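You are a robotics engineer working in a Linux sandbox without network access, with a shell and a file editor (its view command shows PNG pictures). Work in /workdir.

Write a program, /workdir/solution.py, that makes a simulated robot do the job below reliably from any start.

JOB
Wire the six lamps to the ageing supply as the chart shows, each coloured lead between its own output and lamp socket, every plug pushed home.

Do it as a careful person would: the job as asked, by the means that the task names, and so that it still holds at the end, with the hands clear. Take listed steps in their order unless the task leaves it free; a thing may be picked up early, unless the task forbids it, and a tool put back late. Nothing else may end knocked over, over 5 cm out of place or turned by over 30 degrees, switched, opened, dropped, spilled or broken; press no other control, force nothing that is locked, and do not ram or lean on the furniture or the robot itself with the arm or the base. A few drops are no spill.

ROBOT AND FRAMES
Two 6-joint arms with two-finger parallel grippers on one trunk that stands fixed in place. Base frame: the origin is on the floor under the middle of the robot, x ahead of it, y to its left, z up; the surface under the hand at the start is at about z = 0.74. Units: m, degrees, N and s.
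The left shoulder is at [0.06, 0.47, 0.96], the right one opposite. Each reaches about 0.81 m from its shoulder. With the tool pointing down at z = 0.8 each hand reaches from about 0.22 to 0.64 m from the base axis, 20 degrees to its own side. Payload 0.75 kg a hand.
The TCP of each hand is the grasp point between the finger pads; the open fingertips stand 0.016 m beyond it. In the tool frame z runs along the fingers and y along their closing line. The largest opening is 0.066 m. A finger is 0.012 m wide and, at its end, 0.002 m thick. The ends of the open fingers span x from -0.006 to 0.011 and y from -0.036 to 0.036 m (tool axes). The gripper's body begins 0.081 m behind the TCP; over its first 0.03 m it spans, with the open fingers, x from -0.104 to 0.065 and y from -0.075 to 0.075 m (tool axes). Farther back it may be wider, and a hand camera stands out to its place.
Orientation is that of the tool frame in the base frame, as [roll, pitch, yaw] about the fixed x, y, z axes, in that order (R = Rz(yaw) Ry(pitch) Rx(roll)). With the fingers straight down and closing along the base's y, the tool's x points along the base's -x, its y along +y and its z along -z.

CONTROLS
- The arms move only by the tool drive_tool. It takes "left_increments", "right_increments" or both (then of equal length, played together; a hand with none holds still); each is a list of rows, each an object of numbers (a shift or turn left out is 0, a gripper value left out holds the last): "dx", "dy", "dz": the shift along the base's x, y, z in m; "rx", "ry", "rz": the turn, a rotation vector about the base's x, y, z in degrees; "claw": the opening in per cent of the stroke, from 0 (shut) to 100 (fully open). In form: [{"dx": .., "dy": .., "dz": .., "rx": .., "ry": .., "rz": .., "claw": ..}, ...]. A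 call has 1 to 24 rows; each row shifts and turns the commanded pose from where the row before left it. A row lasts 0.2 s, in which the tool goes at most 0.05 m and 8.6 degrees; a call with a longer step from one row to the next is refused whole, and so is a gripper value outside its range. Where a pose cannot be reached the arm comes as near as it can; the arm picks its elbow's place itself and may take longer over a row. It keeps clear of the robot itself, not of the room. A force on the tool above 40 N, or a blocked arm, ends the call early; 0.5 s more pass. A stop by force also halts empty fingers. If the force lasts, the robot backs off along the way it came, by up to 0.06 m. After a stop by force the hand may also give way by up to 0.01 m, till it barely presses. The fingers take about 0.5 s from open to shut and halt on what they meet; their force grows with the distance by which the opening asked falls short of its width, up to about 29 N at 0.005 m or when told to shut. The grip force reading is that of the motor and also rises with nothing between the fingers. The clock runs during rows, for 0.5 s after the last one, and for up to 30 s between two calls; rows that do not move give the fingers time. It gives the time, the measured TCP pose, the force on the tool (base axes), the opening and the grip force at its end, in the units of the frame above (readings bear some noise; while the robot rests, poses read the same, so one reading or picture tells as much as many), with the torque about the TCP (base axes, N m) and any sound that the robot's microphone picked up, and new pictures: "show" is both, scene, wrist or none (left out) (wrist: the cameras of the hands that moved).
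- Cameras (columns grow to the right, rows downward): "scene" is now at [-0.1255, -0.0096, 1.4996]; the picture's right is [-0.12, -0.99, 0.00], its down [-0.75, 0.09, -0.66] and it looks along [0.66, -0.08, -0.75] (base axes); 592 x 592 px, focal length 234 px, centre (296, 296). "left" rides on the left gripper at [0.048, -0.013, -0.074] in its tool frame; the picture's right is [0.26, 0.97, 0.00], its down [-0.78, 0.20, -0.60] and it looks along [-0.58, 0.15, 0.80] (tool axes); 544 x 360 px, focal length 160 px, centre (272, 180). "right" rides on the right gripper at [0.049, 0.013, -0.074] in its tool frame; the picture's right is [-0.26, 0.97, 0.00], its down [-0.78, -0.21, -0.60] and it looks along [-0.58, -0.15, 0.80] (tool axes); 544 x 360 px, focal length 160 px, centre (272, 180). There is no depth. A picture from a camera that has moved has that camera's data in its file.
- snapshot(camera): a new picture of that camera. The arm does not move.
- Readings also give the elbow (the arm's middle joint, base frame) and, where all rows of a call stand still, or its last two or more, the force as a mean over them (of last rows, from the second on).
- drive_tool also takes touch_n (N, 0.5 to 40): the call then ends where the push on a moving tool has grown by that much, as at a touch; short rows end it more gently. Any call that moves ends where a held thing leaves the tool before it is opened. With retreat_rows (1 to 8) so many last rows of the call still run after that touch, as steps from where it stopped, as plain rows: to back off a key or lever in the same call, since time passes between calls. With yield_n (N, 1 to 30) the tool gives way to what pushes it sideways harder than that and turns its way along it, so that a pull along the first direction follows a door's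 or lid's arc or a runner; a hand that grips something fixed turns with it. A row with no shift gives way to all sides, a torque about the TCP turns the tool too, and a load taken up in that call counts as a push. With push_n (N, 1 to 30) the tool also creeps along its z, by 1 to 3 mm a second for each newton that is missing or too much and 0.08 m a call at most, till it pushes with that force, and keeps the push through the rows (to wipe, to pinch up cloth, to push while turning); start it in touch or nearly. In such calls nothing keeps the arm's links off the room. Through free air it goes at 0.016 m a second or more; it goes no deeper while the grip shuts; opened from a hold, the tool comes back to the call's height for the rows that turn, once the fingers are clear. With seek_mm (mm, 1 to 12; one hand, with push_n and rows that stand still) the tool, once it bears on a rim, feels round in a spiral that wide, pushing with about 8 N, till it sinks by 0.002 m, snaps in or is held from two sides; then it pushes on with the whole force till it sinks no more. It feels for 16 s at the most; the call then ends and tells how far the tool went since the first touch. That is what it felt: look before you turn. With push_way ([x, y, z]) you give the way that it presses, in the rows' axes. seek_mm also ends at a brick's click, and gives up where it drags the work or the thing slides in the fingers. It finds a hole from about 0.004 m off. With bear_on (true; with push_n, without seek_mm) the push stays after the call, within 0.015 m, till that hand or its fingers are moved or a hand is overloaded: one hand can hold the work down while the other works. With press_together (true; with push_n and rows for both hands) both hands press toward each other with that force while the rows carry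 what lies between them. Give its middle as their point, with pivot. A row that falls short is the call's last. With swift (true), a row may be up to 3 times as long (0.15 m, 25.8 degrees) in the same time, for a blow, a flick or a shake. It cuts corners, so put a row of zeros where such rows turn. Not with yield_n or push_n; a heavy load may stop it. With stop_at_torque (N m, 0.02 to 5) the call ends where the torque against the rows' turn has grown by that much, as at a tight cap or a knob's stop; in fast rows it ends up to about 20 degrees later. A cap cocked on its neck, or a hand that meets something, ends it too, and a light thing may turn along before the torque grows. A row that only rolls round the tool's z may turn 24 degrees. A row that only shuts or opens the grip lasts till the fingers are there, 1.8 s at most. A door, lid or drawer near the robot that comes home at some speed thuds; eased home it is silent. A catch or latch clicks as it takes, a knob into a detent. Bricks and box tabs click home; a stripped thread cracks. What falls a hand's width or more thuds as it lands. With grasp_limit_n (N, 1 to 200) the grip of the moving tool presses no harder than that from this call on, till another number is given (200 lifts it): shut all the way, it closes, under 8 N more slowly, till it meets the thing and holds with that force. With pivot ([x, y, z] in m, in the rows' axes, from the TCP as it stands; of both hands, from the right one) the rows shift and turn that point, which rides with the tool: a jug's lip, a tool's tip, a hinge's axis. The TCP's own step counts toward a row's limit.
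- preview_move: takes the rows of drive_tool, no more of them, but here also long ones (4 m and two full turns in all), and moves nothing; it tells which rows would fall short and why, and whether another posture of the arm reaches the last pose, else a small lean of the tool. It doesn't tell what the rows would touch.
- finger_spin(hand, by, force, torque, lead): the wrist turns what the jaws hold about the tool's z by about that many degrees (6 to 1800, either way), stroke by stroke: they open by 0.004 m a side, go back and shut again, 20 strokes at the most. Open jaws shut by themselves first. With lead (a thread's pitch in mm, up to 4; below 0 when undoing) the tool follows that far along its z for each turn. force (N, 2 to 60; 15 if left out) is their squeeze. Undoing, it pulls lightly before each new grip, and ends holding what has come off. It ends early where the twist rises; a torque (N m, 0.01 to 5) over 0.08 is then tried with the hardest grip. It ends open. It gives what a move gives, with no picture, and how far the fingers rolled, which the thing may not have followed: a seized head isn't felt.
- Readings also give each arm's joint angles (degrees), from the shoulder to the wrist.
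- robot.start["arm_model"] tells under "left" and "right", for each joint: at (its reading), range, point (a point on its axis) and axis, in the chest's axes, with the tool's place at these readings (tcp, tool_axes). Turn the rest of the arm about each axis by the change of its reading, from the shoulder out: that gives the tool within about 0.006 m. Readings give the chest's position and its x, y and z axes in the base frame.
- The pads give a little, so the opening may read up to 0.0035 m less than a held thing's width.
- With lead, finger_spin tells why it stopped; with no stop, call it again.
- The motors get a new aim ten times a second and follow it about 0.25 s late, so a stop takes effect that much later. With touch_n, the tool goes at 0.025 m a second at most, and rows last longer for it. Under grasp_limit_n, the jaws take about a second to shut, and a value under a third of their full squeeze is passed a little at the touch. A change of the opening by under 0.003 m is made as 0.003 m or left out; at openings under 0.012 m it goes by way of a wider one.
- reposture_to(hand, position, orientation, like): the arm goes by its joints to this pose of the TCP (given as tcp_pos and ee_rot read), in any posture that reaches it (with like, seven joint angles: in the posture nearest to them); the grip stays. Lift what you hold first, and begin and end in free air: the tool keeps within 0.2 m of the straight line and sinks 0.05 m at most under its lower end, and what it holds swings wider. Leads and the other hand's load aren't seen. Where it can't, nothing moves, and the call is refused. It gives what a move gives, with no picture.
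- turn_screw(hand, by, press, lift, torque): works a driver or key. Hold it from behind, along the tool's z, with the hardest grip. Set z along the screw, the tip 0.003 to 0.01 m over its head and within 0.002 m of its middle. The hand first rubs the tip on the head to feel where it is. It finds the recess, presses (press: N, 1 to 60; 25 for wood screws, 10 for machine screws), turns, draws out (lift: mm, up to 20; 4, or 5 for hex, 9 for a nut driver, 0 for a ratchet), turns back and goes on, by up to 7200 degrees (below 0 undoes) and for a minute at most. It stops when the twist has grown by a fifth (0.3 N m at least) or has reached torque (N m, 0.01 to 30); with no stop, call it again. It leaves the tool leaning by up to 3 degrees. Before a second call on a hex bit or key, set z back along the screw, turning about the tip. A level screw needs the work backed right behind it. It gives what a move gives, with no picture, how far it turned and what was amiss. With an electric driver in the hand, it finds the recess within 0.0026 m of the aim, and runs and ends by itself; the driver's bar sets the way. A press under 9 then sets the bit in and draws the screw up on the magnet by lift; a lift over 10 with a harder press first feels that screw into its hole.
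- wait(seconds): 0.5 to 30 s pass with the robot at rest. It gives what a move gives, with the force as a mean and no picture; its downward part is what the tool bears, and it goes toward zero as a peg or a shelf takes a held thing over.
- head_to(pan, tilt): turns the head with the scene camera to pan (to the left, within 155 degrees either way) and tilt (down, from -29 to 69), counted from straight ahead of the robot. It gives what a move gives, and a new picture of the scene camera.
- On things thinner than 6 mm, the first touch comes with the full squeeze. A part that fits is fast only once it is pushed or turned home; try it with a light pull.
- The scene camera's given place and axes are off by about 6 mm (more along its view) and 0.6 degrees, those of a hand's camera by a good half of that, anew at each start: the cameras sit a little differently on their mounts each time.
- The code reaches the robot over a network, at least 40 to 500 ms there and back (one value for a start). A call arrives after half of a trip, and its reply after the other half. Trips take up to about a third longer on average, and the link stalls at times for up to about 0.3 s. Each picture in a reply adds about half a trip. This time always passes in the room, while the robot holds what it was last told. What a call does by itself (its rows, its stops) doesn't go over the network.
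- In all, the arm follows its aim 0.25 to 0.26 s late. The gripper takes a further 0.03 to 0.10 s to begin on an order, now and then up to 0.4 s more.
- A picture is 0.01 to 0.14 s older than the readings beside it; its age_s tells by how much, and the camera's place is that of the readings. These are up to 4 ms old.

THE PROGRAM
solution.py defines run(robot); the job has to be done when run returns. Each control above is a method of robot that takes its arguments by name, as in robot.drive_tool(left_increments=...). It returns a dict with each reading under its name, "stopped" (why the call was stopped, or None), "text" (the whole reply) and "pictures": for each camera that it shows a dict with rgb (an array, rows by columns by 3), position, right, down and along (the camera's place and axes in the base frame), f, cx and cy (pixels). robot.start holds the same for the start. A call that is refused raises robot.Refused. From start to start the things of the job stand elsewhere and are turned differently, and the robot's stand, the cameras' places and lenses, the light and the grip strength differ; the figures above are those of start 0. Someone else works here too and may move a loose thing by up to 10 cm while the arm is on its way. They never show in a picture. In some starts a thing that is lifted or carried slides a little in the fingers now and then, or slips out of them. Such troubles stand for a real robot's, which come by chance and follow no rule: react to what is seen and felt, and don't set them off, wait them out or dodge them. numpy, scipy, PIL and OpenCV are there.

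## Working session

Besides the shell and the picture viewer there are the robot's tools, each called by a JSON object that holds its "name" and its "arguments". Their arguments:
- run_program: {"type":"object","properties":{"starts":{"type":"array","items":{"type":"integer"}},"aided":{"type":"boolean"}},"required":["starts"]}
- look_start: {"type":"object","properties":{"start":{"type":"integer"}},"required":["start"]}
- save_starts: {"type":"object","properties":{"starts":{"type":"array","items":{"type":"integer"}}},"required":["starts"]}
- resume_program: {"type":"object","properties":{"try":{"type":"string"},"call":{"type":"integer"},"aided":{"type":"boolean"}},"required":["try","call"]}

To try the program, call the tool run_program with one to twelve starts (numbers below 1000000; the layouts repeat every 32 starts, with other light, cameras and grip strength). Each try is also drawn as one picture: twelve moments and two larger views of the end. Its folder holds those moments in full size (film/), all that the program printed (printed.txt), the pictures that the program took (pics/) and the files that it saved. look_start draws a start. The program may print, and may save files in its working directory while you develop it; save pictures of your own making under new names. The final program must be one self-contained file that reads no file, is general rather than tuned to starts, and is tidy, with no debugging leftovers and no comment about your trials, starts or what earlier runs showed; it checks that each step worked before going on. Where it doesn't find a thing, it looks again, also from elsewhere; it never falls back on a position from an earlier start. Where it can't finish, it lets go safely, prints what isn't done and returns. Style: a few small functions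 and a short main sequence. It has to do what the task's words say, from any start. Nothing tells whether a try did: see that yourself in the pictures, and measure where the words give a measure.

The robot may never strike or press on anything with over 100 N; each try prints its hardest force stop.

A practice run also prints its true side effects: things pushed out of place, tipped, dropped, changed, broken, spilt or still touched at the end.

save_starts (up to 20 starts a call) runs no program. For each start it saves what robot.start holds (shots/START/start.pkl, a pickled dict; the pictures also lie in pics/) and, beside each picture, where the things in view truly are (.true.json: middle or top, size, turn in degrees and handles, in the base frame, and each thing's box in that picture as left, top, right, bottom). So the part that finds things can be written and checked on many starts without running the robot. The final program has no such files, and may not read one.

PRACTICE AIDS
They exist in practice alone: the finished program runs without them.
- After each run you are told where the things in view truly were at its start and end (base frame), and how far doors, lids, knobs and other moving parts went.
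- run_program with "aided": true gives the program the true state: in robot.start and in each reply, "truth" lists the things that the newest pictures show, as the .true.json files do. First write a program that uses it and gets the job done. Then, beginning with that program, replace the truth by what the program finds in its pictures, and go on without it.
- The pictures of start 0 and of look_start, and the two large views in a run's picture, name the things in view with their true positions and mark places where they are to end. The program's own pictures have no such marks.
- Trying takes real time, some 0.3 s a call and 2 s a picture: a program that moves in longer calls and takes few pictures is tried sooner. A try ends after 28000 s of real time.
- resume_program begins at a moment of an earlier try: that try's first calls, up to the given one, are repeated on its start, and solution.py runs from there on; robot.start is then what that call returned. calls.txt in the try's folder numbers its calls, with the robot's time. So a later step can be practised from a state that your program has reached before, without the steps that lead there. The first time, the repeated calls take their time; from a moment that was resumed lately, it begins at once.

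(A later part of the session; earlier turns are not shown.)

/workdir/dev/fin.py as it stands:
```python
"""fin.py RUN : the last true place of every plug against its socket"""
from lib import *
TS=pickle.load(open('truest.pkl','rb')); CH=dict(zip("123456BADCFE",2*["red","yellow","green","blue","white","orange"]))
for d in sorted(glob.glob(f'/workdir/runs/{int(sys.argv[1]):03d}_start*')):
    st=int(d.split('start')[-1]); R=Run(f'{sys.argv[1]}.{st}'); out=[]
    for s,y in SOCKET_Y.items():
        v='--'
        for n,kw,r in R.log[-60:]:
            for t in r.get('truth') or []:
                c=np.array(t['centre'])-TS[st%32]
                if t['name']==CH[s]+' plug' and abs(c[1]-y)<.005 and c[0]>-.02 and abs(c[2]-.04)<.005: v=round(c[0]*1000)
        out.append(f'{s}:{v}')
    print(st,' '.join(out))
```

```bash
cd /workdir; cat src/50_see.py src/60_grip.py
```

```text
# ---------------------------------------------------------------- seeing plugs

PINCH = frame((-12.4 * MM, 0, 0))  # the point on a plug where the fingers take it
SIGHT_LINE = PINCH @ turned("y", 35)  # its x runs along the hand camera's view of a held plug
ON_BENCH = spread((5, 5, 1), (10, 5, 10))
IN_HAND = spread((1, 0.5, 1), (2, 5, 1.5), SIGHT_LINE)
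SLIPPED = spread((2, 0.5, 2), (2, 5, 1.5), SIGHT_LINE)
IN_SOCKET = spread((4, 0.3, 0.3), (12, 1, 1))


def seat_of(socket, roll=0.0):
    return frame((0, SOCKET_Y[socket], SOCKET_Z)) @ turned("x", roll)


def hide_plugged(cell, view):
    for socket in cell.plugged:
        corners = view.project(apply(seat_of(socket), np.vstack(PLUG_PARTS) * [1.2, 1.3, 1.3]))
        cv2.fillConvexPoly(view.hidden, cv2.convexHull(corners.astype(np.int32)), 1)
    return view


def distance(plug, other):
    return np.linalg.norm(middle_of(plug) - middle_of(other))


def fit_loose(view, colour, guess):
    """Fit a plug near a guess: lying flat or, twisted by its cable, on an edge or on its nose."""
    best = fit_plug(view, colour, guess, ON_BENCH)
    for pitch, roll in itertools.product((0, 14, 30), (0, 30, -30)):
        if best[1] < 0.8:
            start = lying(*middle_of(guess)[:2], heading_of(guess)) @ frame((13 * MM, 0, 0.7 * MM))
            start = start @ turned("y", pitch) @ turned("x", roll)
            towards = view.pose[:3, 3] - middle_of(start)
            start = shifted(start, *(towards / towards[2] * [1, 1, 0] * (middle_of(start)[2] - LYING_Z)))
            plug, share = fit_plug(view, colour, start, ON_BENCH, (7, 5, 3, 2, 1.5))
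            best = max(best, (plug, share - pitch / 300), key=lambda fit: fit[1])
    return best


def loose_plugs(view, colour, guesses=()):
    """The plugs that a hand camera's picture confirms, each with the share of its outline seen."""
    starts = [*guesses, *(plug for _, plug in search_plugs(view, colour, 2))]
    starts += [plug @ frame((-27 * MM, 0, 0)) @ turned("z", 180) for plug in starts]
    found = []
    for plug, share in sorted((fit_loose(view, colour, start) for start in starts), key=lambda fit: -fit[1]):
        expected = any(distance(plug, guess) < 12 * MM for guess in guesses)
        if share > (0.58 if expected else 0.72) and -15 < pitch_of(plug) < 45 \
                and all(distance(plug, other) > 11 * MM for _, other in found):
            found.append((share, plug))
    return found


def sight_plug(view, colour, guess):
    """The plug nearest to the guess in a hand camera's picture."""
    found = loose_plugs(view, colour, [guess])
    say("sight", *[f"{s:.2f}{pm(p)}" for s, p in found])  #DEV
    if not found:
        raise Trouble(f"no {colour} plug lies there")
    return min(found, key=lambda f: distance(f[1], guess) - 0.05 * f[0])[1]


def sweep(cell, colour):
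    """Look for a lead's loose plugs with the hand cameras, all along the bench."""
    for y, arm in itertools.product((0.1, 0.3, 0.48), cell.arms):
        cell.go(arm, cell.near(arm, (-0.22, arm.side * y, 0.13), tilt=0))
        arm.grip(FULL_OPENING)
        found = [plug for _, plug in loose_plugs(hide_plugged(cell, cell.look(arm)), colour)]
        say("sweep", arm.name, y, *[pm(p) for p in found])  #DEV
        if found:
            return found
    raise Trouble(f"no loose {colour} plug was found")


def find_plugs(cell, colour, scene):
    """The loose plugs of a lead in the scene picture, the one nearest to the station first."""
    found = search_plugs(scene, colour, 1 if cell.anchor(colour) else 2)
    return sorted((plug for score, plug in found if score > 0.6), key=lambda plug: -middle_of(plug)[0])


def outermost(scene, colour):
    """The x of the part of a lead that lies nearest to the bench's front edge."""
    x, y = np.meshgrid(np.arange(-0.29, 0, 2 * MM), np.arange(-0.62, 0.62, 2 * MM))
    amount = sample(colourness(scene, colour, strict=True), scene.project(np.stack([x, y, 0 * x + CABLE_Z], -1)))
    return x[0, np.argmax(np.cumsum((amount * (amount > 0.25)).sum(0)) > 8)]


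def clutter(view):
    """How strongly each pixel has the colour of any lead."""
    return np.max([colourness(view, colour, strict=True) for colour in HUES], 0) * (1 - view.hidden)


def crowding(view, places):
    """How densely leads lie around each place."""
    around = MM * np.array([(x, y, 0) for x in range(-24, 25, 4) for y in range(-24, 25, 4)])
    return sample(clutter(view), view.project(places[:, None] + around)).mean(1)


def cable_beside(view, plug):
    """Whether a cable lies where the fingers would come down."""
    spots = MM * np.array([[(x, side * y, 0) for x in range(-20, -4, 2)] for side in (1, -1) for y in range(9, 16)])
    spots = apply(lying(*plug[:2, 3], heading_of(plug)), spots) * [1, 1, 0] + [0, 0, CABLE_Z]
    corners = view.project(apply(plug, PLUG_PARTS[0] * [1, 1.2, 1.2]))
    amount = cv2.fillConvexPoly(clutter(view), cv2.convexHull(corners.astype(np.int32)), 0)
    return (sample(amount, view.project(spots)) > 0.5).sum() > 5


def sight_held(cell, arm, colour, held):
    """The held plug's pose on the tool; it may have turned or slid since it was last seen.

    A plug that is held over its corners counts as square to the fingers, as its pin is round."""
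    if not 10 * MM < arm.opening < 18.5 * MM:
        raise Trouble(f"the {colour} plug has slipped out")
    view = cell.look(arm)
    view.hidden = finger_mask(view, np.linalg.inv(arm.pose) @ view.pose, arm.opening, (-arm.side,))
    corner = np.interp(arm.opening / MM, (12, 14.5, 16, 16.9), (0, 13, 26, 45))

    def best(moves, covariance):
        options = []
        for (x, z, pitch), roll in itertools.product(moves, {corner, -corner} if corner > 4 else {0}):
            start = held @ PINCH @ frame((x * MM, 0, z * MM)) @ turned("y", pitch) @ np.linalg.inv(PINCH)
            plug, share = fit_plug(view, colour, arm.pose @ start @ turned("x", roll), covariance)
            options.append((share - np.hypot(x, z) / 100 - abs(pitch) / 300, plug @ turned("x", -roll)))
        return max(options, key=lambda option: option[0])

    share, plug = best([(0, 0, 0), (0, 0, -10)], IN_HAND)
    if share < 0.6:
        other = best(itertools.product((0, -5, 5), (0, -3, 3), (0, -15, 15, -30)), SLIPPED)
        share, plug = other if other[0] > share + 0.05 else (share, plug)
    say("held", pm(np.linalg.inv(HELD) @ np.linalg.inv(arm.pose) @ plug), round(share, 2), "at", pm(plug))  #DEV
    note("held", dict(colour=colour, plug=plug, tool=arm.pose, before=held, share=share, opening=arm.opening))  #DEV
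    return np.linalg.inv(arm.pose) @ plug, share > 0.45


def seated_depth(view, colour, socket):
    """How far a plug's front stands off the panel, or None if it is not in the socket."""
    plug, share = max((fit_plug(view, colour, shifted(seat_of(socket, roll), x * MM), IN_SOCKET)
                       for x in (0, -4, -8) for roll in (0, -22, 22, 45)), key=lambda fit: fit[1])
    say("seated", socket, pm(np.linalg.inv(seat_of(socket)) @ plug), round(share, 2))  #DEV
    return -plug[0, 3] if share > 0.5 and plug[0, 3] > -0.012 else None


# ---------------------------------------------------------------- choosing grips

TILT = 27


def grip_pose(thing, style, floor):
    """The tool astride the thing's origin, with its fingertips at the floor's height."""
    swivel, tilt, lean = style
    tool = tool_pose(thing[:3, 3], heading_of(thing) + swivel, tilt, lean)
    lowest = apply(tool, fingers_at(14 * MM))[:, 2].min()
    return tool @ frame((0, 0, (floor - lowest) / tool[2, 2]))


def plug_grip(plug, style, high=False):
    """A grip on a plug; a high one keeps the fingertips above the cables."""
    swivel, tilt, lean = style
    tilt += np.clip(pitch_of(plug) - 4, 0, 18) * np.cos(np.radians(swivel))
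    floor = max(middle_of(plug)[2] - 6.5 * MM, 5.5 * MM if high else 1.5 * MM)
    return grip_pose(plug @ PINCH, (swivel, tilt, lean), floor)


def awkwardness(style):
    swivel, tilt, lean = style
    return abs((swivel + 90) % 180 - 90) / 12 + abs(tilt - TILT) / 16 + (lean / 12) ** 2 + (swivel > 90) / 2


STYLES = sorted(itertools.product((0, 15, -15, 30, -30, 180, 165, 195, 150, 210), (TILT, 34, 21, 10, 0, -12),
                                  (0, 10, -10, 20, -20)), key=awkwardness)
DIRECT_STYLES = [style for style in STYLES if style[0] < 90 and style[1] > 20]
HELD = np.linalg.inv(plug_grip(lying(0, 0, 0), STYLES[0])) @ lying(0, 0, 0)
SEAT_TURNS = sorted(itertools.product((0, 10, -10, 20, -20, 30, -30), (0, 3, -3, 6, -6)),
                    key=lambda turn: abs(turn[0]) + 5 * abs(turn[1]))


def can_grip(cell, arm, tool):
    return all(cell.fits(arm, shifted(tool, z=z)) for z in (0, 0.05))


def choose_seat(cell, arm, socket, held, turns=SEAT_TURNS):
    """The plug's seat, rolled and a little pitched so that the hand fits there, or None."""
    for roll, pitch in turns:
        seat = seat_of(socket, roll) @ turned("y", pitch)
        tool = seat @ np.linalg.inv(held)
        if cell.fits(arm, tool, margin=2 * MM, but=socket) and arm.reach(shifted(tool, -0.05)) is not None:
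            return seat
    return None


def direct_grips(cell, plug, socket, styles=DIRECT_STYLES):
    """For each arm that can take the plug straight to the socket: cost, arm and style."""
    for arm in cell.arms:
        seats = {}
        for tilt in {style[1] for style in styles}:
            held = np.linalg.inv(plug_grip(lying(0, 0, 0), (0, tilt, 0))) @ lying(0, 0, 0)
            seats[tilt] = choose_seat(cell, arm, socket, held, [turn for turn in SEAT_TURNS if not turn[1]])
        for style in styles:
            if seats[style[1]] is not None and can_grip(cell, arm, plug_grip(plug, style)):
                stretch = max(abs(arm.shoulder[1] - SOCKET_Y[socket]) - 0.47, 0)
                yield awkwardness(style) + 3 * abs(seats[style[1]][2, 1]) + 20 * stretch, arm, style
                break


def choose_grip(cell, plug, socket):
    """The cheapest grip as cost, arm, style and whether it serves for plugging in.

    There is none for a plug that lies beneath a plugged one."""
    ends = apply(plug, [(0, 0, 0), (-0.03, 0, 0)])
    if any(x > -0.055 and abs(y - SOCKET_Y[name]) < 0.022 for x, y, _ in ends for name in cell.plugged):
        return None
    options = [(*option, True) for option in direct_grips(cell, plug, socket)]
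    for arm in cell.arms if not options or min(option[0] for option in options) > 4 else ():
        style = next((style for style in STYLES if can_grip(cell, arm, plug_grip(plug, style))), None)
        if style is not None:
            options.append((4 + awkwardness(style), arm, style, False))
    return min(options, key=lambda option: option[0], default=None)
```

```bash
cd /workdir; cat src/70_handle.py src/80_tug.py src/90_job.py
```

```text
# ---------------------------------------------------------------- handling plugs

FINGERTIP = np.array([2.5 * MM, 0, 12 * MM])
PIN_TIP = np.array([PIN, 0, 0])


def close_on(arm, tool, least, most):
    """Sink onto a grip pose and shut the fingers; checks the width of what they hold."""
    left = arm.creep(apply(tool, FINGERTIP), 2, 5, FINGERTIP)
    if abs(left[2]) < 3.5 * MM and np.linalg.norm(left) < 6 * MM:
        arm.grip(0)
    say("closed", left * 1000, arm.opening, arm.force)  #DEV
    if not least < arm.opening < most:
        raise Trouble(f"the fingers hold {arm.opening / MM:.0f} mm")


def release(arm):
    arm.grip(OPENING)
    arm.move(arm.pose @ frame((0, 0, -0.012)), shifted(arm.pose, -0.01, 0, 0.035), stride=0.012)


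def hover_over(cell, colour, plug, socket):
    """Bring a hand over a plug, following it if it lies elsewhere by then."""
    for _ in range(3):
        choice = choose_grip(cell, plug, socket)
        if choice is None:
            raise Trouble(f"there is no room to grip the {colour} plug")
        _, arm, style, direct = choice
        say("pick", arm.name, style, direct, pm(plug))  #DEV
        cell.go(arm, shifted(plug_grip(plug, style), z=0.05))
        arm.grip(OPENING)
        view = hide_plugged(cell, cell.look(arm))
        before, plug = plug, sight_plug(view, colour, plug)
        if distance(before, plug) < 0.025 and before[:3, 0] @ plug[:3, 0] > 0.9 \
                and can_grip(cell, arm, plug_grip(plug, style)):
            return arm, style, direct, plug, cable_beside(view, plug)
    raise Trouble(f"the {colour} plug could not be approached")


def pick_plug(cell, colour, plug, socket):
    """Take a plug off the bench. Returns the arm, the plug's pose on it and if it can go straight in."""
    arm, style, direct, plug, high = hover_over(cell, colour, plug, socket)
    arm.move(shifted(plug_grip(plug, style), z=0.022))
    before, plug = plug, sight_plug(hide_plugged(cell, cell.look(arm)), colour, plug)
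    if distance(before, plug) > 0.012 or before[:3, 0] @ plug[:3, 0] < 0.85:
        raise Trouble(f"the {colour} plug has moved")
    say("high", high)  #DEV
    close_on(arm, plug_grip(plug, style, high), 10 * MM, 18.5 * MM)
    pinch = apply(np.linalg.inv(arm.pose), apply(plug, PINCH[:3, 3])) * [1, 0, 1]
    along = unit(arm.pose[:3, :3].T @ plug[:3, 0] * [1, 0, 1])
    across = np.array([0, -np.sign(along[0]), 0])
    held = frame(pinch, np.c_[along, across, np.cross(along, across)]) @ np.linalg.inv(PINCH)
    back = min(-0.07 - arm.pose[0, 3], 0)
    arm.move(shifted(arm.pose, back / 2, 0, 0.015), shifted(arm.pose, back, 0, 0.05))
    held, sure = sight_held(cell, arm, colour, held)
    return arm, held, direct and sure


def lay_down(cell, arm, colour, held, socket, scene):
    """Lay the held plug on a free spot from which it can be taken straight to the socket."""
    spots = np.array(list(itertools.product(np.arange(-0.2, -0.09, 0.02), np.arange(-0.46, 0.47, 0.03),
                                            (0, 30, -30, 60, -60))))
    places = np.c_[spots[:, :2], 0 * spots[:, 0]]
    cost = (8 * crowding(scene, places) + 2 * np.linalg.norm(places - middle_of(arm.pose @ held), axis=1)
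            + 2 * np.abs(places[:, 1] - SOCKET_Y[socket]) - 2 * places[:, 0] + np.abs(spots[:, 2]) / 150)
    if cell.anchor(colour):
        cost[np.hypot(places[:, 0], places[:, 1] - SOCKET_Y[cell.anchor(colour)]) > 0.36] = np.inf
    order = [k for k in np.argsort(cost) if cost[k] < np.inf]
    for easy, k in itertools.product((DIRECT_STYLES[:4], None), order):
        plug = lying(*spots[k]) @ np.linalg.inv(PINCH)
        tool = plug @ np.linalg.inv(held)
        tool = shifted(tool, z=max(2 * MM - apply(tool, fingers_at(14 * MM))[:, 2].min(), 1.5 * MM))
        if can_grip(cell, arm, tool) and (easy is None or any(direct_grips(cell, plug, socket, easy))):
            say("lay down", spots[k], easy is None)  #DEV
            cell.go(arm, shifted(tool, z=0.05))
            arm.move(shifted(tool, z=0.015))
            arm.creep(tool[:3, 3], 2, 2)
            return release(arm)
    raise Trouble(f"there is no spot for the {colour} plug")


def push(arm, held):
    """Push the plug along its socket with rising force, then slacken; tells whether it snapped home."""
    tip, since = apply(held, PIN_TIP), len(arm.heard)
    force, more, step = 0, 3, 2 * MM
    with contextlib.suppress(Trouble):
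        while force + more <= 18 and np.linalg.norm(arm.force) < 36 and apply(arm.pose, tip)[0] < 0.018:
            before, home = apply(arm.pose, tip)[0], "snap" in arm.heard[since:]
            arm.nudge((min(step, 1.5 * MM) if home else step, 0, 0), 0 if home else more, tip)
            force, step = force + more, np.clip(apply(arm.pose, tip)[0] - before, 0, 3 * MM)
            more = 3 if step < MM else 0
            say("push", force, pm(arm.pose @ held), arm.force, arm.heard[since:])  #DEV
            if home:
                break
        arm.slacken()
    say("pushed", force, pm(arm.pose @ held), arm.force, arm.heard[since:])  #DEV
    return "snap" in arm.heard[since:] and "pop" not in arm.heard[since:]


def plug_in(cell, arm, colour, held, socket):
    """Bring the held plug to its socket and push it home. Returns the hold if that did not work."""
    seat = choose_seat(cell, arm, socket, held)
    if seat is None:
        return held
    cell.go(arm, shifted(seat, -0.08, 0, 0.02) @ np.linalg.inv(held))
    for rise in (0, 0, 1.2 * MM, -1.2 * MM):
        mouth = seat[:3, 3] + [0, 0, rise]
        held, sure = sight_held(cell, arm, colour, held)
        seat = choose_seat(cell, arm, socket, held)
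        if not sure or seat is None:
            break
        arm.move(shifted(seat, -0.045) @ np.linalg.inv(held))
        arm.creep(mouth - [0.022, 0, 0], 0, 2, apply(held, PIN_TIP))
        held, sure = sight_held(cell, arm, colour, held)
        if sure and (arm.pose @ held)[:3, 0] @ seat[:3, 0] > np.cos(np.radians(4)):
            left = arm.creep(mouth - [4 * MM, 0, 0], 0, 4, apply(held, PIN_TIP))
            for x in (3 * MM, 2 * MM):
                if np.linalg.norm(left[1:]) > 0.6 * MM:
                    left = arm.creep(mouth - [x, 0, 0], 0, 1, apply(held, PIN_TIP))
            if push(arm, held):
                cell.plugged[socket] = colour
                return release(arm)
            say("touch")  #DEV
        arm.move(shifted(arm.pose, -0.065 - (arm.pose @ held)[0, 3]), stride=0.015)
    return held


def check_socket(cell, socket):
    """Look at a plugged plug. It is pushed again if it stands off, and struck off the list if it is out."""
    seats = [(arm, choose_seat(cell, arm, socket, HELD)) for arm in cell.nearest(SOCKET_Y[socket])]
    arm, seat = next(option for option in seats if option[1] is not None)
    tool, depth = seat @ np.linalg.inv(HELD), None
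    for back, up in ((0.01, 0.035), (0.02, 0.06), (0.01, 0.035)):
        if depth is not None:
            say("EVENT reseat")  #DEV
            arm.grip(OPENING)
            arm.move(shifted(tool, -depth, 0, 0.022))
            close_on(arm, shifted(tool, -depth), 10 * MM, 18.5 * MM)
            push(arm, HELD)
            release(arm)
        if np.linalg.norm(gap(arm.pose, shifted(tool, -back, 0, up))[:3]) > 0.012:
            cell.go(arm, shifted(tool, -back, 0, up))
        depth = seated_depth(cell.look(arm), cell.plugged[socket], socket)
        if depth is not None and depth < 2 * MM:
            return
    if depth is None:
        say("EVENT out" + socket)  #DEV
        del cell.plugged[socket]


def let_go(cell):
    """Set down whatever is held, open the fingers and rise clear."""
    for arm in cell.arms:
        try:
            tip = apply(arm.pose, fingers_at(14 * MM))[:, 2].min()
            if 2 * MM < arm.opening < 19 * MM and 8 * MM < tip < 0.15:
                back = min(0, -0.1 - arm.pose[0, 3])
                arm.move(shifted(arm.pose, back), shifted(arm.pose, back, 0, 8 * MM - tip), stride=0.015)
            if tip < 0.15:
                release(arm)
        except Trouble:
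            arm.grip(OPENING)


# ---------------------------------------------------------------- tugging a lead

STEP = 5 * MM
CABLE_STYLES = sorted(itertools.product((0, 20, -20, 40, -40, 180, 160, 200, 140, 220), (TILT, 34, 15, 0),
                                        (0, 12, -12, 22, -22)), key=awkwardness)


def trace_lead(views, colour, plug):
    """Points a step apart from a plug's tail along its cable to the front of the other plug.

    A beam search keeps the smooth courses that run over most of the lead's colour."""
    layers = [np.dstack([np.minimum(2 * colourness(view, colour, strict=True), 1), np.minimum(2 * clutter(view), 1),
                         np.ones_like(view.hidden)]) * (1 - view.hidden[..., None]) for view in views]
    starts = np.array(list(itertools.product(range(-6, 7, 3), range(160, 201, 10))))
    paths = apply(plug, [(-0.03, y * MM, 0) for y in starts[:, 0]])[:, None]
    headings, scores = np.radians(heading_of(plug) + starts[:, 1]), np.zeros(len(starts))
    turns, best = np.radians(np.arange(-30, 31, 7.5)), (0, paths[0])
    for _ in range(102):
        parent, turn = (a.ravel() for a in np.meshgrid(np.arange(len(paths)), turns))
        heading = headings[parent] + turn
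        points = paths[parent, -1] + STEP * np.c_[np.cos(heading), np.sin(heading), np.full(len(turn), -0.5)]
        points[:, 2] = np.maximum(points[:, 2], CABLE_Z)
        own, other, seen = np.max([sample(layer, view.project(points)[None])[0]
                                   for layer, view in zip(layers, views)], 0).T
        fresh = (np.linalg.norm(paths[parent, :-4] - points[:, None], axis=-1) > 7 * MM).all(1)
        score = (scores[parent] + own * fresh + (np.maximum(own, other) - 1) * seen / 2
                 - 1.5 * turn ** 2 - 0.1 - (points[:, 0] > 0))
        order = np.argsort(-score)
        cells = np.round(np.c_[points[:, :2] / (3 * MM), heading / 0.25])[order]
        keep = order[np.sort(np.unique(cells, axis=0, return_index=True)[1])[:500]]
        paths = np.concatenate([paths[parent[keep]], points[keep, None]], 1)
        headings, scores = heading[keep], score[keep]
        best = max(best, (scores[0], paths[0]), key=lambda option: option[0])
    note("trace", dict(colour=colour, plug=plug, poses=[view.pose for view in views], path=best[1]))  #DEV
    return best[1]


def view_lead(cell, y):
    """Two pictures from above that together show the bench on either side of y."""
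    arm, views = cell.nearest(y)[0], []
    for x in (-0.17, -0.07):
        cell.go(arm, cell.near(arm, (x, y, 0.19), -15 * arm.side, tilt=0))
        if arm.opening < 0.06:
            arm.grip(FULL_OPENING)
        views.append(cell.look(arm))
    return views


def choose_cable_grip(cell, views, course, spare):
    """A free place on the cable near the end of its course: arm, pose, style and the place's index."""
    landing = MM * np.array([(x, side * y, 0) for x in range(-8, 9, 2) for y in range(8, 17, 2) for side in (1, -1)])
    clutters, best = [clutter(view) for view in views], (np.inf, None)
    for k in range(len(course) - 12, spare, -2):
        way = course[k + 2] - course[k - 2]
        cable = frame(course[k]) @ turned("z", np.degrees(np.arctan2(way[1], way[0])))
        crowded = max(sample(amount, view.project(apply(cable, landing))[None]).mean()
                      for amount, view in zip(clutters, views))
        cost = 15 * STEP * (len(course) - k) + 25 * crowded
        for style, arm in itertools.product(CABLE_STYLES, cell.arms):
            if cost + awkwardness(style) / 2 < best[0] and can_grip(cell, arm, grip_pose(cable, style, 0)):
                best = cost + awkwardness(style) / 2, (arm, cable, style, k)
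    if best[1] is None:
        raise Trouble("there is no room to grip the cable")
    return best[1]


def grip_cable(cell, arm, colour, cable, style):
    cell.go(arm, shifted(grip_pose(cable, style, 0), z=0.05))
    arm.grip(OPENING)
    view = cell.look(arm)
    offsets = MM * np.array([[(x, y, 0) for x in range(-6, 7, 2)] for y in range(-10, 11)])
    seen = sample(colourness(view, colour, strict=True), view.project(apply(cable, offsets))).mean(1)
    if seen.max() < 0.3:
        raise Trouble(f"the {colour} cable is not there")
    tool = grip_pose(cable @ frame(offsets[np.convolve(seen, np.ones(3), "same").argmax(), 3]), style, 0)
    arm.move(shifted(tool, z=0.02))
    close_on(arm, tool, 1.5 * MM, 9.5 * MM)


def tug(cell, colour, plug, socket, scene):
    """Draw a plug that cannot be gripped into the open by its cable. It need not show if the other is plugged."""
    anchor = cell.anchor(colour)
    known = seat_of(anchor) if anchor else plug
    views = view_lead(cell, np.mean([apply(pose, (-0.1, 0, 0))[1] for pose in (known, plug) if pose is not None]))
    course = trace_lead(views, colour, known)
    course = course if anchor else np.vstack([course[::-1], apply(plug, [(-k * STEP, 0, 0) for k in range(5, -1, -1)])])
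    arm, cable, style, k = choose_cable_grip(cell, views, course, 14)
    say("tug", arm.name, pm(cable), style, k, len(course), course[-1] * 1000)  #DEV
    grip_cable(cell, arm, colour, cable, style)
    start, end = arm.pose, course[-1] * [1, 1, 0]
    goals = np.array([(x, course[k, 1] + y, 0) for x in np.arange(-0.22, -0.05, 0.02) for y in np.arange(-0.2, 0.21, 0.02)])
    slack = np.minimum(np.linalg.norm(end - goals, axis=1), STEP * (len(course) - k))
    drawn, shifts = goals + unit(end - goals) * slack[:, None], goals - course[k] * [1, 1, 0]
    cost = (np.abs(drawn[:, 0] + 0.13) + 0.1 * np.abs(drawn[:, 1] - SOCKET_Y[socket]) + 0.5 * crowding(scene, drawn)
            + 0.1 * np.linalg.norm(shifts, axis=1) + 5 * np.maximum(0.07 - np.linalg.norm(drawn - end, axis=1), 0))
    if anchor:
        cost += 10 * (np.linalg.norm(goals - course[0], axis=1) > STEP * k - 0.02)
    shift = next((shifts[i] for i in np.argsort(cost) if can_grip(cell, arm, shifted(start, *shifts[i]))), np.zeros(3))
    say("tug by", shift * 1000)  #DEV
    arm.move(shifted(start, *(0.015 * unit(shift))[:2], 0.015), shifted(start, *shift[:2], 0.015),
             shifted(start, *shift[:2], 0.004), stride=0.02)
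    release(arm)


# ---------------------------------------------------------------- the job

def advance(cell, colour, socket, scene):
    """One go at getting a plug of this lead into the socket, or at least nearer to that."""
    plugs = find_plugs(cell, colour, scene)
    say("found", colour, *[f"{s:.2f}{pm(p)[[0, 1, 5]].astype(int)}" for s, p in search_plugs(scene, colour)])  #DEV
    if not cell.anchor(colour) and (not plugs or cell.failures[colour] % 6 == 5):
        plugs = sweep(cell, colour)
    turn = cell.failures[colour] % (len(plugs) + 1)
    if turn == len(plugs) or choose_grip(cell, plugs[turn], socket) is None:
        tug(cell, colour, plugs[turn % len(plugs)] if plugs else None, socket, scene)
        cell.failures[colour] = 0
        return
    arm, held, direct = pick_plug(cell, colour, plugs[turn], socket)
    if direct:
        held = plug_in(cell, arm, colour, held, socket)
    if socket in cell.plugged:
        cell.failures[colour] = 0
        check_socket(cell, socket)
    else:
        cell.failures[colour] = cell.goes[colour] // 3 % 2
        lay_down(cell, arm, colour, held, socket, scene)


def next_lead(cell, chart, scene):
    """The lead to work on: one that could be swept off the bench's edge, else one that is half plugged,
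    else the one most likely to get buried under other cables. A stubborn lead waits its turn."""
    def rank(colour):
        waits = 30 * (cell.goes[colour] // 6)
        if cell.anchor(colour):
            return waits - 4
        offside = np.mean([abs(plug[1, 3]) for plug in find_plugs(cell, colour, scene)] or [1])
        brink = max(-0.25 - outermost(scene, colour), 0)
        return waits + 2 * offside + 3 * abs(SOCKET_Y[chart[colour][0]]) - 400 * brink

    return min((colour for colour in chart if not set(chart[colour]) <= set(cell.plugged)), key=rank)


def attempt(cell, step, *details):
    """Run a step; if it fails, let go of everything. Tells whether it worked."""
    try:
        step(cell, *details)
        return True
    except (Trouble, cell.robot.Refused) as trouble:
        say("TROUBLE", trouble)  #DEV
        let_go(cell)
        return False


def wire(cell, chart):
    """Plug lead after lead, lamp end first: that draws it to its own side, clear of the loops on the other."""
    while len(cell.plugged) < 2 * len(chart) and sum(cell.goes.values()) < 60:
        scene = hide_plugged(cell, cell.survey())
        colour = next_lead(cell, chart, scene)
        socket = next(socket for socket in chart[colour] if socket not in cell.plugged)
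        say("=====", colour, socket, cell.goes[colour], cell.failures[colour])  #DEV
        cell.goes[colour] += 1
        if not attempt(cell, advance, colour, socket, scene):
            cell.failures[colour] += 1
        if len(cell.plugged) == 2 * len(chart) or any("pop" in arm.heard for arm in cell.arms):
            for arm in cell.arms:
                arm.heard = ""
            for socket in sorted(cell.plugged, key=SOCKET_Y.get):
                attempt(cell, check_socket, socket)


def run(robot):
    cell = Cell(robot)
    find_station(cell)
    for arm in cell.arms:
        calibrate_arm(cell, arm)
    chart = dict(red="B1", yellow="A2", green="D3", blue="C4", white="F5", orange="E6")
    wire(cell, chart)
    cell.survey()
    print("missing", [s for s in SOCKET_Y if s not in cell.plugged])
```

```bash
cd /workdir; cat dev/hook.py; cat dev/lib.py; cat dev/sumr.py; cat dev/seg.sh; cat dev/show.py; cat dev/scn.py; cat exp/trace_all.py; ls runs | tail -30; ls runs/019_start13
```

```text
# ---- development logging
np.set_printoptions(precision=1, suppress=True, linewidth=200)
import pickle as _pickle, traceback as _tb, time as _time
_LOG = []
_NOTES = []
_COUNT = {}
class _Spy:
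    def __init__(s, robot):
        s._r = robot; s.Refused = robot.Refused; s.start = robot.start; s._keep('start', {}, robot.start)
    def _keep(s, name, kw, r):
        k = {a: b for a, b in r.items() if a != 'pictures'}
        k['pictures'] = {}
        for c, p in (r.get('pictures') or {}).items():
            _COUNT[c] = _COUNT.get(c, -1) + 1
            p['index'] = (c, _COUNT[c]); _COUNT['last'] = p['index']
            k['pictures'][c] = {a: b for a, b in p.items() if a != 'rgb'}
        _LOG.append((name, kw, k))
    def __getattr__(s, name):
        f = getattr(s._r, name)
        def call(**kw):
            r = f(**kw); s._keep(name, kw, r); return r
        return call
def say(*a):
    with np.printoptions(precision=2, suppress=True, linewidth=200):
        print(f'[{len(_LOG) - 1}]', *a, file=_OUT, flush=True)
_OUT = open('dev.txt', 'w')
def pm(p): return np.round(np.r_[p[:3, 3] * 1000, np.degrees(rotvec(p[:3, :3]))], 1)
def note(kind, *a):
    if kind == 'calibrate':
        arm, view, expected, shows, found, good = a
        g = gap(expected, view.pose)
        say('cal', arm.name, _COUNT['last'][1], shows.sum(), found.sum(), good, g[:3] * 1000, np.degrees(g[3:]))
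        _NOTES.append((kind, _COUNT['last'], dict(pose=view.pose, expected=expected, shows=shows, found=found, tool=arm.pose, q=arm.q, mount=arm.mount, opening=arm.opening)))
    else:
        _NOTES.append((kind, _COUNT['last'], a[0]))
_run = run
def run(robot):
    spy = _Spy(robot)
    try:
        _run(spy)
    except Exception:
        _tb.print_exc(file=__import__('sys').stdout)
    finally:
        _pickle.dump((_LOG, _NOTES), open('log.pkl', 'wb'))
import sys, glob, pickle, numpy as np
from PIL import Image
sys.path.insert(0,'/workdir/dev')
from zoom import zoom, stack
np.set_printoptions(precision=2,suppress=True,linewidth=180)
exec(''.join(open(f).read() for f in sorted(glob.glob('/workdir/src/*.py'))))
def note(*a): pass
def say(*a): pass
def pm(p): return np.round(np.r_[p[:3, 3] * 1000, np.degrees(rotvec(p[:3, :3]))], 1)
class Run:
    def __init__(s,n):
        n,_,st=str(n).partition('.')
        s.dir=glob.glob(f'/workdir/runs/{int(n):03d}_start{st or "*"}')[0]
        s.log,s.notes=pickle.load(open(s.dir+'/log.pkl','rb'))
        s.files={c:sorted(glob.glob(f'{s.dir}/pics/*_{c}.png'),key=lambda f:int(f.split('/')[-1].split('_')[0])) for c in ('left','right','scene')}
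        s.pics={p['index']:p for _,_,r in s.log for p in r['pictures'].values()}
        s.call={p['index']:i for i,(_,_,r) in enumerate(s.log) for p in r['pictures'].values()}
    def pic(s,ix):
        p=dict(s.pics[ix]); p['rgb']=np.array(Image.open(s.files[ix[0]][ix[1]]).convert('RGB')); return p
    def view(s,ix,pose=None): return View(s.pic(ix),pose)
def dots(view,pix,ok=None,sc=3,box=None,flip=True,rad=1.3,gamma=1):
    rgb=(255*(view.rgb/255)**gamma).astype('u1')
    im=cv2.resize(rgb,None,fx=sc,fy=sc,interpolation=cv2.INTER_CUBIC)
    ok=np.ones(len(pix),bool) if ok is None else ok
    for (u,v),o in zip(pix,ok):
        if abs(u)<1e4 and abs(v)<1e4: cv2.circle(im,(int(u*sc*16-8),int(v*sc*16-8)),int(rad*16),(0,255,0) if o else (255,0,255),-1,cv2.LINE_AA,4)
    im=Image.fromarray(im)
    if box: im=im.crop([int(b*sc) for b in box])
    return im.rotate(180) if flip else im
class FakeRobot:
    def __init__(s,R):
        s.start=dict(R.log[0][2]); s.start['pictures']={c:R.pic((c,0)) for c in R.log[0][2]['pictures']}
def joint_moves(R,name):
    """per drive call: index, q before, commanded dq, actual dq"""
    a=Arm(FakeRobot(R),name,R.log[0][2]); out=[]
    for i,(n,kw,r) in enumerate(R.log[1:],1):
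        q0=a.q.copy()
        if name+'_tcp_pos' in r: a.read(r)
        rows=kw.get(name+'_increments')
        if rows:
            p=a.chain(q0)[0]; q=q0
            for w in rows:
                st=np.array([w.get(k,0) for k in ROW_KEYS],float); st[3:]=np.radians(st[3:]); p=nudged(p,st); q=a.solve(p,q)[0]
            out.append((i,np.degrees(q0),np.degrees(q-q0),np.degrees(a.q-q0),len(rows)))
    return out
"""sumr.py RUN : one line of events per start"""
import sys,glob,pickle,re,numpy as np
SY=dict(zip("123456ABCDEF",[125,75,25,-25,-75,-125,414.4,320.2,226.1,-226.1,-320.2,-414.4]))
CH=dict(zip("123456BADCFE",2*["red","yellow","green","blue","white","orange"]))
n,_,st=sys.argv[1].partition('.')
for d in sorted(glob.glob(f'/workdir/runs/{int(n):03d}_start{st or "*"}')):
    try: log,notes=pickle.load(open(d+'/log.pkl','rb'))
    except Exception as e: print(d,'no log'); continue
    ev=[]; cur=None
    for l in open(d+'/dev.txt'):
        m=re.match(r'\[(\d+)\] (\S+) ?(.*)',l)
        if not m: continue
        i,k,r=int(m[1]),m[2],m[3]
        if k=='=====':
            p=r.split(); ev.append((i,f'| {p[0][0]}{p[1]}' if p[1]!=cur else ';')); cur=p[1]
        elif k=='TROUBLE': ev.append((i,f'T{i}:'+' '.join(w for w in r.split() if w not in('the','plug','there','was','is','in') and w not in CH.values())[:22].replace(' ','_')))
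        elif k=='touch': ev.append((i,f'miss{i}'))
        elif k=='lay': ev.append((i,f'lay{i}'))
        elif k=='tug' and not r.startswith('by'): ev.append((i,f'tug{i}'))
        elif k=='high' and r=='True': ev.append((i,'hi'))
        elif k=='closed':
            w=float(r.split(']')[1].split()[0])*1000
            if w>13: ev.append((i,f'w{w:.0f}'))
        elif k=='seated':
            x=float(r.split('[')[1].split()[0]); s=float(r.split()[-1])
            if x<-1.5 or s<0.6: ev.append((i,f'seat{i}{r[0]}({x},{s})'))
        elif k=='pushed' and float(r.split()[0])>15: ev.append((i,f'F{r.split()[0]}'))
        elif k=='EVENT': ev.append((i,f'{r}@{i}'))
    ev+=[(i,f'POP{i}') for i,(_,_,r) in enumerate(log) if 'pop' in r.get('heard','')]
    ev+=[(i,f'{r["heard"]}{i}') for i,(_,_,r) in enumerate(log) if r.get('heard','snap') not in('snap','pop')]
    ev+=[(i,f'STOP{i}') for i,(_,_,r) in enumerate(log) if r.get('stopped')]
    ev.sort(key=lambda e:e[0])
    print(d.split('_')[-1],len(log),'calls:',' '.join(e for _,e in ev))
#!/bin/bash
# seg.sh RUN START from to [exclude regex]
f=$(ls -d /workdir/runs/$(printf %03d $1)_start$2)/dev.txt
awk -v a=$3 -v b=$4 '{n=substr($1,2)+0; if(n>=a&&n<=b)print}' $f | grep -Ev "${5:- cal | creep}" | sed 's/  */ /g; s/\[ /[/g' | cut -c1-190
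"""show.py RUN cols scale [first last] : hand pictures with the plug fits drawn"""
from lib import *
from PIL import ImageDraw
R=Run(sys.argv[1]); cols=int(sys.argv[2]); sc=float(sys.argv[3]); lo,hi=int(sys.argv[4]),int(sys.argv[5])
box=[int(b) for b in sys.argv[6].split(',')] if len(sys.argv)>6 else (0,0,544,360)
ims=[]
for ix,call in sorted(R.call.items(),key=lambda t:t[1]):
    if not lo<=call<=hi or ix[0]=='scene': continue
    v=R.view(ix); px=[np.zeros((0,2))]; ok=[np.zeros(0,bool)]; txt=f'{call} {ix}'
    for kind,i,d in R.notes:
        if i!=ix: continue
        if kind=='fit':
            v.pose=d['pose']; p=v.project(apply(d['plug'],np.r_[plug_outline(v,d['plug'])[0],[[PIN,0,0]]])); px.append(p); ok.append(np.ones(len(p),bool)); txt+=f" {d['colour']} {d['share']:.2f}"
        if kind=='calibrate':
            p=v.project(FRONT_POINTS[d['shows']],d['pose']); px.append(p); ok.append(d['found'][d['shows']])
    im=dots(v,np.vstack(px),np.concatenate(ok),sc=sc,box=box,rad=0.4*sc**.7); ImageDraw.Draw(im).text((3,3),txt,fill=(255,255,0)); ims.append(im)
stack(ims,cols); print(len(ims))
"""scn.py RUN.start cols call call ... : rectified scene pictures nearest to (at or after) these calls, with true plugs"""
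from lib import *
ST=pickle.load(open('stations.pkl','rb'))
R=Run(sys.argv[1]); cols=int(sys.argv[2]); ims=[]
sc=sorted((c,ix) for ix,c in R.call.items() if ix[0]=='scene')
station=[d for k,_,d in R.notes if k=='station'][0]
v0=R.view(sc[1][1]); locate_station(v0)
res=0.0017 if cols>1 else 0.0011
for c in map(int,sys.argv[3:]):
    call,ix=next(((a,b) for a,b in sc if a>=c),sc[-1])
    v=R.view(ix,v0.pose)
    y,x=np.meshgrid(np.arange(.6,-.6,-res),np.arange(.09,-.33,-res))
    im=sample(v.rgb,v.project(np.stack([x,y,0*x],-1)),how=cv2.INTER_CUBIC).clip(0,255).astype('u1')
    for X in (0,-.1,-.2,-.3): im[int((.09-X)/res),::12]=(255,0,0)
    cv2.putText(im,f'{call}',(5,15),0,.5,(255,255,0)); ims.append(Image.fromarray(im))
stack(ims,cols)

_advance = advance
def advance(cell, colour, socket, scene):
    if cell.anchor(colour) and cell.goes[colour] == 2 and len(cell.plugged) > 4:
        known = seat_of(cell.anchor(colour)); plugs = find_plugs(cell, colour, scene)
        views = view_lead(cell, np.mean([apply(pose, (-0.1, 0, 0))[1] for pose in [known] + plugs]))
        course = trace_lead(views, colour, known)
        say("traced", len(course), course[-1] * 1000, [pm(p) for p in plugs])
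    _advance(cell, colour, socket, scene)
003_start3
004_start0
005_start0
006_start0
007_start0
008_start0
009_start0
010_start0
011_start0
012_start1
013_start1
014_start2
014_start3
015_start3
016_start4
017_start4
018_start1
018_start13
018_start14
018_start23
018_start29
018_start30
019_start1
019_start13
019_start14
019_start23
019_start29
019_start30
calls.txt
dev.txt
film
film.png
log.pkl
pics
printed.txt
solution.py
```

```bash
cd /workdir; python3 dev/sumr.py 19 | cut -c1-1500; cd dev; python3 fin.py 19
```

```text
start1 693 calls: | bC | b4 miss96 STOP96 | oE w24 T134:fingers_hold_24_mm ; | o6 | rB | r1 | gD | g3 | yA POP426 | y2 seat491B(-2.9,0.11) seat493B(-2.4,0.1) seat495B(-3.0,0.11) outB@495 | rB | wF | w5 F18 miss620 miss640 STOP640 F18 seat667F(-1.8,0.94) seat690A(-1.7,0.93)
start13 1307 calls: | bC | b4 lay75 ; | oE w24 T134:fingers_hold_24_mm ; | o6 | rB hi w25 T227:fingers_hold_25_mm ; hi w23 T241:fingers_hold_23_mm ; tug250 ; hi lay282 ; lay304 ; hi w24 T322:fingers_hold_24_mm | yA lay339 ; hi lay360 | gD | g3 | yA hi lay464 T465:stopped_row_1_(right_h STOP465 ; tug474 POP486 pop, pop486 seat491E(-3.1,0.94) reseat@491 F18 seat513D(-1.9,0.96) seat5156(0.0,0.0) seat5176(0.0,0.0) seat5196(0.0,0.0) out6@519 seat5214(0.0,0.0) seat5234(0.0,0.0) seat5254(0.0,0.0) out4@525 seat5273(-3.3,0.92) reseat@527 | b4 tug556 ; hi lay584 ; tug598 | o6 | yA hi | y2 lay711 | wF tug724 ; F18 | w5 T789:could_not_be_approache ; tug798 T808:fingers_hold_0_mm ; w13 miss848 T849:has_slipped_out ; tug859 T869:fingers_hold_2_mm | y2 | b4 | w5 | rB tug996 POP1008 pop, pop1008 seat1017D(0.0,0.0) seat1019D(0.0,0.0) seat1021D(0.0,0.0) outD@1021 seat10236(-3.7,0.95) reseat@1023 F18 seat10474(-1.7,0.82) seat10493(-7.5,0.05) seat10513(-11.0,0.11) seat10533(-9.6,0.1) out3@1053 | gD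 | g3 w17 | rB tug1145 T1156:stopped_row_8_(right_h STOP1156 ; | r1 hi seat12504(-2.3,0.93) reseat@1250 F18 seat12723(-3.4,0.94) reseat@1272 w17 F18
start14 980 calls: | rB lay37 ; | r1 T86:no_lies ; tug95 ; | bC POP180 miss186 POP187 seat217C(-0.2,0.56) seat221C(-0.3,0.54) seat223B(-3.4,0.09) seat225B(-2.9,0.09) seat227B(-3.6,0.09) outB@227 | rB tug234 T244:fingers_hold_0_mm | b4 hi | oE tug295 ; w24 T322:fingers_hold_24_mm ; | o6 | gD | g3 STOP487 | wF T497:no_room_to_grip ; | w5 T544:no_room_to_grip ; tug553 ; T574:no_room_to_grip ; tug583 w24 T592:fingers_hold_24_mm | yA | y2 tug644 ; hi | rB tug705 POP716 seat725D(-2.3,0.94) reseat@725 F18 seat757C(-1.6,0.94) seat759A(-3.7,0.1) seat761A(-2.8,0.11) seat763A(-3.8,0.1) outA@763 | yA | rB hi | w5 T845:no_room_to_grip ; tug854 ; hi lay886 ; tug899 T909:fingers_hold_1_mm ;
start23 1138 calls: | gD | g3 w24 T71:fingers_hold_24_mm ; tug80 w24 T89:fingers_hold_24_mm ; w24 T103:fingers_hold_24_mm ; tug112 w24 T121:fingers_hold_24_mm ; w24 T135:fingers_hold_24_mm | rB F18 seat176B(-1.9,0.75) | r1 | oE tug223 ; tug243 ; lay274 ; lay297 ; | o6 tug351 T363:stopped_row_10_(left_h POP363 pop, pop363 STOP363 seat3741(0.0,0.0) seat3761(0.0,0.0) seat3781(0.0,0.0) out1@378 seat380B(-3.2,0.08) seat382B(4.1,0.05) seat384B(-3.2,0.06) outB@384 | bC | b4 w24 T436:fingers_hold_24_mm ; tug446 ; | rB | r1 | yA tug584 | wF tug603 T613:fingers_hold_0_mm ; | w5 tug661 ; hi POP690 seat716E(-3.7,0.1) seat718E(-2.9,0.1) seat720E(-3.5,0.1) outE@720 | yA | y2 | g3 tug817 T820:cable_not ; F18 | oE hi | o6 tug914 T924:fingers_hold_0_mm ; tug933 ; tug953 T957:cable_not ; tug967 T971:cable_not ; tug981 T984:cable_not ; tug993 POP1004 seat1012D(0.0,0.0) seat1014D(0.0,0.0) seat1016D(0.0,0.0) outD@1016 | gD | o6
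start29 1283 calls: | gD F18 | wF | bC | rB F18 miss175 | r1 tug205 T215:fingers_hold_0_mm ; tug224 T234:fingers_hold_0_mm ; tug243 T253:fingers_hold_0_mm ; tug262 T272:fingers_hold_0_mm ; tug281 T291:fingers_hold_0_mm | g3 tug300 T303:cable_not ; tug313 ; hi miss357 STOP357 miss376 STOP376 | b4 | w5 hi | oE hi w24 T507:fingers_hold_24_mm ; | o6 tug557 ; | yA | y2 F18 | r1 tug700 T711:fingers_hold_2_mm ; tug721 T731:fingers_hold_1_mm ; tug741 ; tug762 T766:cable_not ; tug776 T780:cable_not ; tug790 T794:cable_not ; tug804 T808:cable_not ; tug818 T822:cable_not ; tug832 T836:cable_not ; tug846 T850:cable_not ; tug860 T864:cable_not ; tug874 T878:cable_not ; tug888 T892:cable_not ; tug902 T906:cable_not ; tug916 T920:cable_not ; tug930 T934:cable_not ; tug944 T948:cable_not ; tug958 T962:cable_not ; tug972 T976:cable_not ; tug986 T990:cable_not ; tug1000 T1004:cable_not ; tug1014 T1018:cable_not ; tug1028 T1032:cable_not ; tug1042 T1046:cable_not ; tug1056 T1060:cable_not ; tug1070 T1074:cable_not ; tug1084 T1088:cable_not ; tug1098 T1102:cable_not ; tug1112 T1116:cable_not ; tug1126 T1137:fingers_hold_0_mm ; tug1147 T1151:cable_not ; tug1161 T1165:cable_not ; tug1175 T1179:cable_not ; tug1189 T1193:cable_not ; tug1203 T1207:cable_not ; tug1217 T1221:cable_not ; tug1231 T1235:cable_not ; tug1245 T1249:cable_not ; tug1259 T1263:cable_not ; tug1273 T1277:cable_not
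start30 600 calls: | oE | o6 | rB | r1 | bC | b4 | gD | g3 | wF | w5 F18 | yA tug438 ; tug459 ; hi | y2 seat573C(-3.5,0.96) reseat@573 F18 seat595B(-2.0,0.95)
1 1:-10 2:-9 3:-9 4:-9 5:-9 6:-9 A:-10 B:-9 C:-9 D:-9 E:-9 F:-10
13 1:-10 2:-10 3:-9 4:-10 5:-9 6:-- A:-10 B:-9 C:-9 D:-10 E:-- F:-10
14 1:-9 2:-9 3:-9 4:-9 5:-9 6:-- A:-10 B:-10 C:-10 D:-10 E:-- F:-9
23 1:-9 2:-9 3:-9 4:-9 5:-9 6:-9 A:-9 B:-10 C:-9 D:-9 E:-9 F:-9
29 1:-- 2:-10 3:-10 4:-9 5:-9 6:-- A:-9 B:-9 C:-9 D:-9 E:-9 F:-10
30 1:-9 2:-9 3:-9 4:-9 5:-9 6:-9 A:-9 B:-11 C:-9 D:-9 E:-9 F:-9
```

```bash
cd /workdir/dev; ./seg.sh 19 1 405 445; python3 scn.py 19.1 1 400 445
```

```text
[407] held [1.2 0.1 0.3 0.8 -2.9 0.4] 0.75 at [-32.1 417.8 37.3 10. -0.6 0.4]
[412] push 3 [-9.1 412.8 42.2 10.1 -0.5 0.9] [-8.3 -0.1 2.1] 
[413] push 3 [-8.3 413.6 40.8 10.2 -0.2 1.1] [-12.2 -0.7 3.3] 
[414] push 6 [-7.1 413.6 40.8 10.3 -0.1 1. ] [-14.5 -0.2 4.2] 
[415] push 6 [-6.4 413.7 40.8 10.4 -0.1 1.2] [-18.1 0.5 5.7] 
[416] push 9 [-4.9 413.7 40.8 10.4 -0.1 1.1] [-15.7 -3.6 2.9] 
[417] push 9 [-4.6 413.6 40.9 10.4 -0.2 1. ] [-19.6 -1.1 5. ] 
[418] push 12 [-3.9 413.7 40.6 10.6 -0.1 0.6] [-22.6 -0.9 6.2] 
[419] push 15 [-2.4 413.7 40.6 10.7 -0.3 0.6] [-21.3 -1.6 0.7] 
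[420] push 15 [-0.1 413.8 40.5 10.6 -0.2 0.4] [-21.6 -0.9 0.4] snap
[421] push 15 [-0. 413.9 40.4 10.5 -0.2 0.4] [-24.7 -0.4 2. ] snap
[422] pushed 15 [-0.4 414.2 40.9 11. 0. 0.4] [-3.1 -5.3 -4. ] snap
[425] seated A [-0.4 0.1 -0. 8.7 -0.1 -2.9] 0.74
[427] ===== yellow 2 1 0
[432] traced 100 [-113.15 305.3 2.5 ] [array([-108.3, 311.1, 6.5, 0. , 0. , -82.5])]
[432] found yellow 1.00[-108 311 -82] 0.45[-130 306 -142] 0.36[-133 336 150] 0.31[-148 443 157]
[432] pick left (0, 27, 0) True [-108.3 311.1 6.5 0. 0. -82.5]
[435] sight 0.95[-109.1 308.8 6. 2.3 1.2 -81.2]
[437] sight 0.92[-108.6 308. 6.1 -0.2 -2.2 -81.6]
[437] high False
[443] closed [1.41 1.34 -0.35] 0.012 [-3.5 1.5 4.7]
[445] held [-0.2 -0.2 -0.2 -0.5 -0.5 -0.7] 0.89 at [-111.1 306.7 54. -1. 0. -81.8]
```

View /tmp/a.png

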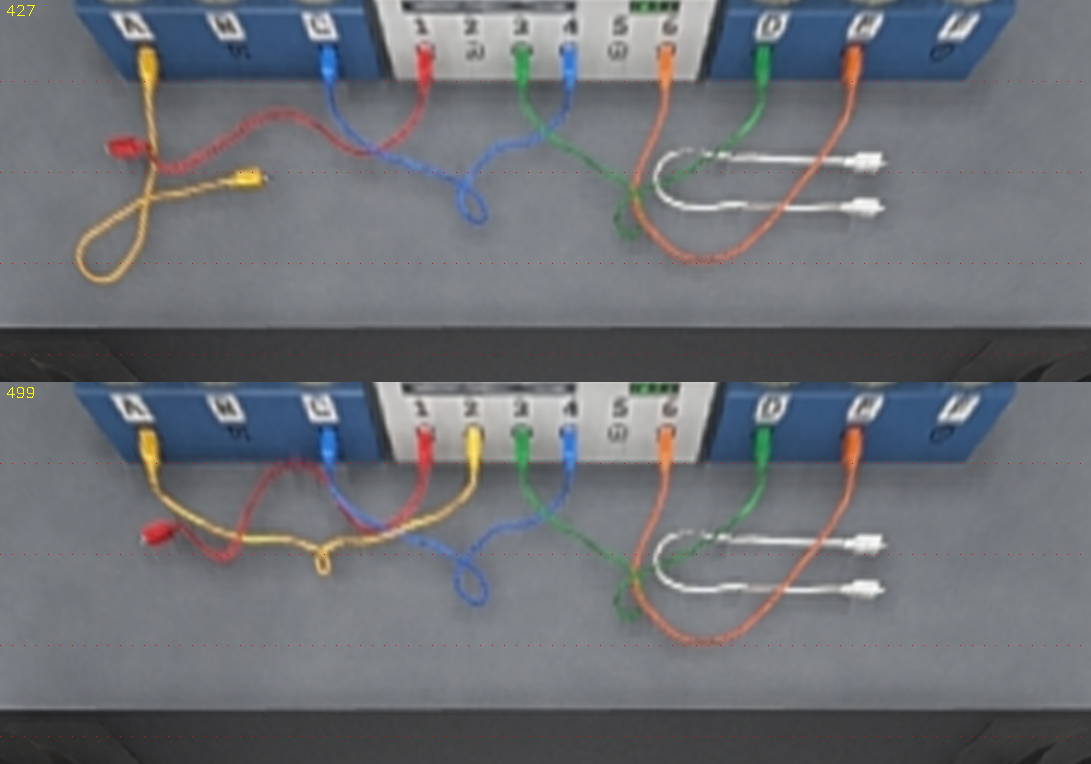

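```bash
cd /workdir/dev; ./seg.sh 19 1 378 408; python3 show.py 19.1 3 1 380 427
```

```text
[378] pushed 15 [2. 25.4 39.2 10.6 -2. 0.3] [-13.6 -17.8 0.8] snap
[383] seated 3 [-0. -0.3 -0.2 10.2 0.2 -0.4] 0.89
[385] ===== yellow A 0 0
[385] found yellow 1.03[-126 303 90] 0.71[-82 297 90] 0.44[-76 217 -82] 0.39[-150 295 172]
[385] pick left (0, 21, 0) True [-82. 297. 6.5 0. 0. 90. ]
[388] sight 0.91[-128.3 303.6 5.3 -4.5 -4. 90.2] 0.83[-78. 301.6 7.8 -3.3 -4.8 90.1]
[388] pick left (0, 27, -10) True [-78. 301.6 7.8 -3.3 -4.8 90.1]
[391] sight 0.93[-128.1 303.4 5.7 -1.5 -1.5 90. ] 0.88[-77.6 302.2 7.3 -2.6 -2.3 89.9]
[393] sight 0.85[-77.3 303. 7.1 -3.3 -5. 89.7] 0.78[-127.5 303.9 6.9 44.3 45.9 81.6]
[393] high False
[399] closed [1.37 -0.61 0.15] 0.012 [-5.1 4.3 5. ]
[401] held [1. 0.2 0.3 0.1 -2. 0.8] 0.73 at [-80.5 303.6 53.7 -5.4 -9.2 90.4]
[403] held [1.2 0.1 0.3 0.7 -1.9 0.6] 0.8 at [-76. 395.1 68. 8.9 0.7 -2.9]
[407] held [1.2 0.1 0.3 0.8 -2.9 0.4] 0.75 at [-32.1 417.8 37.3 10. -0.6 0.4]
8
```

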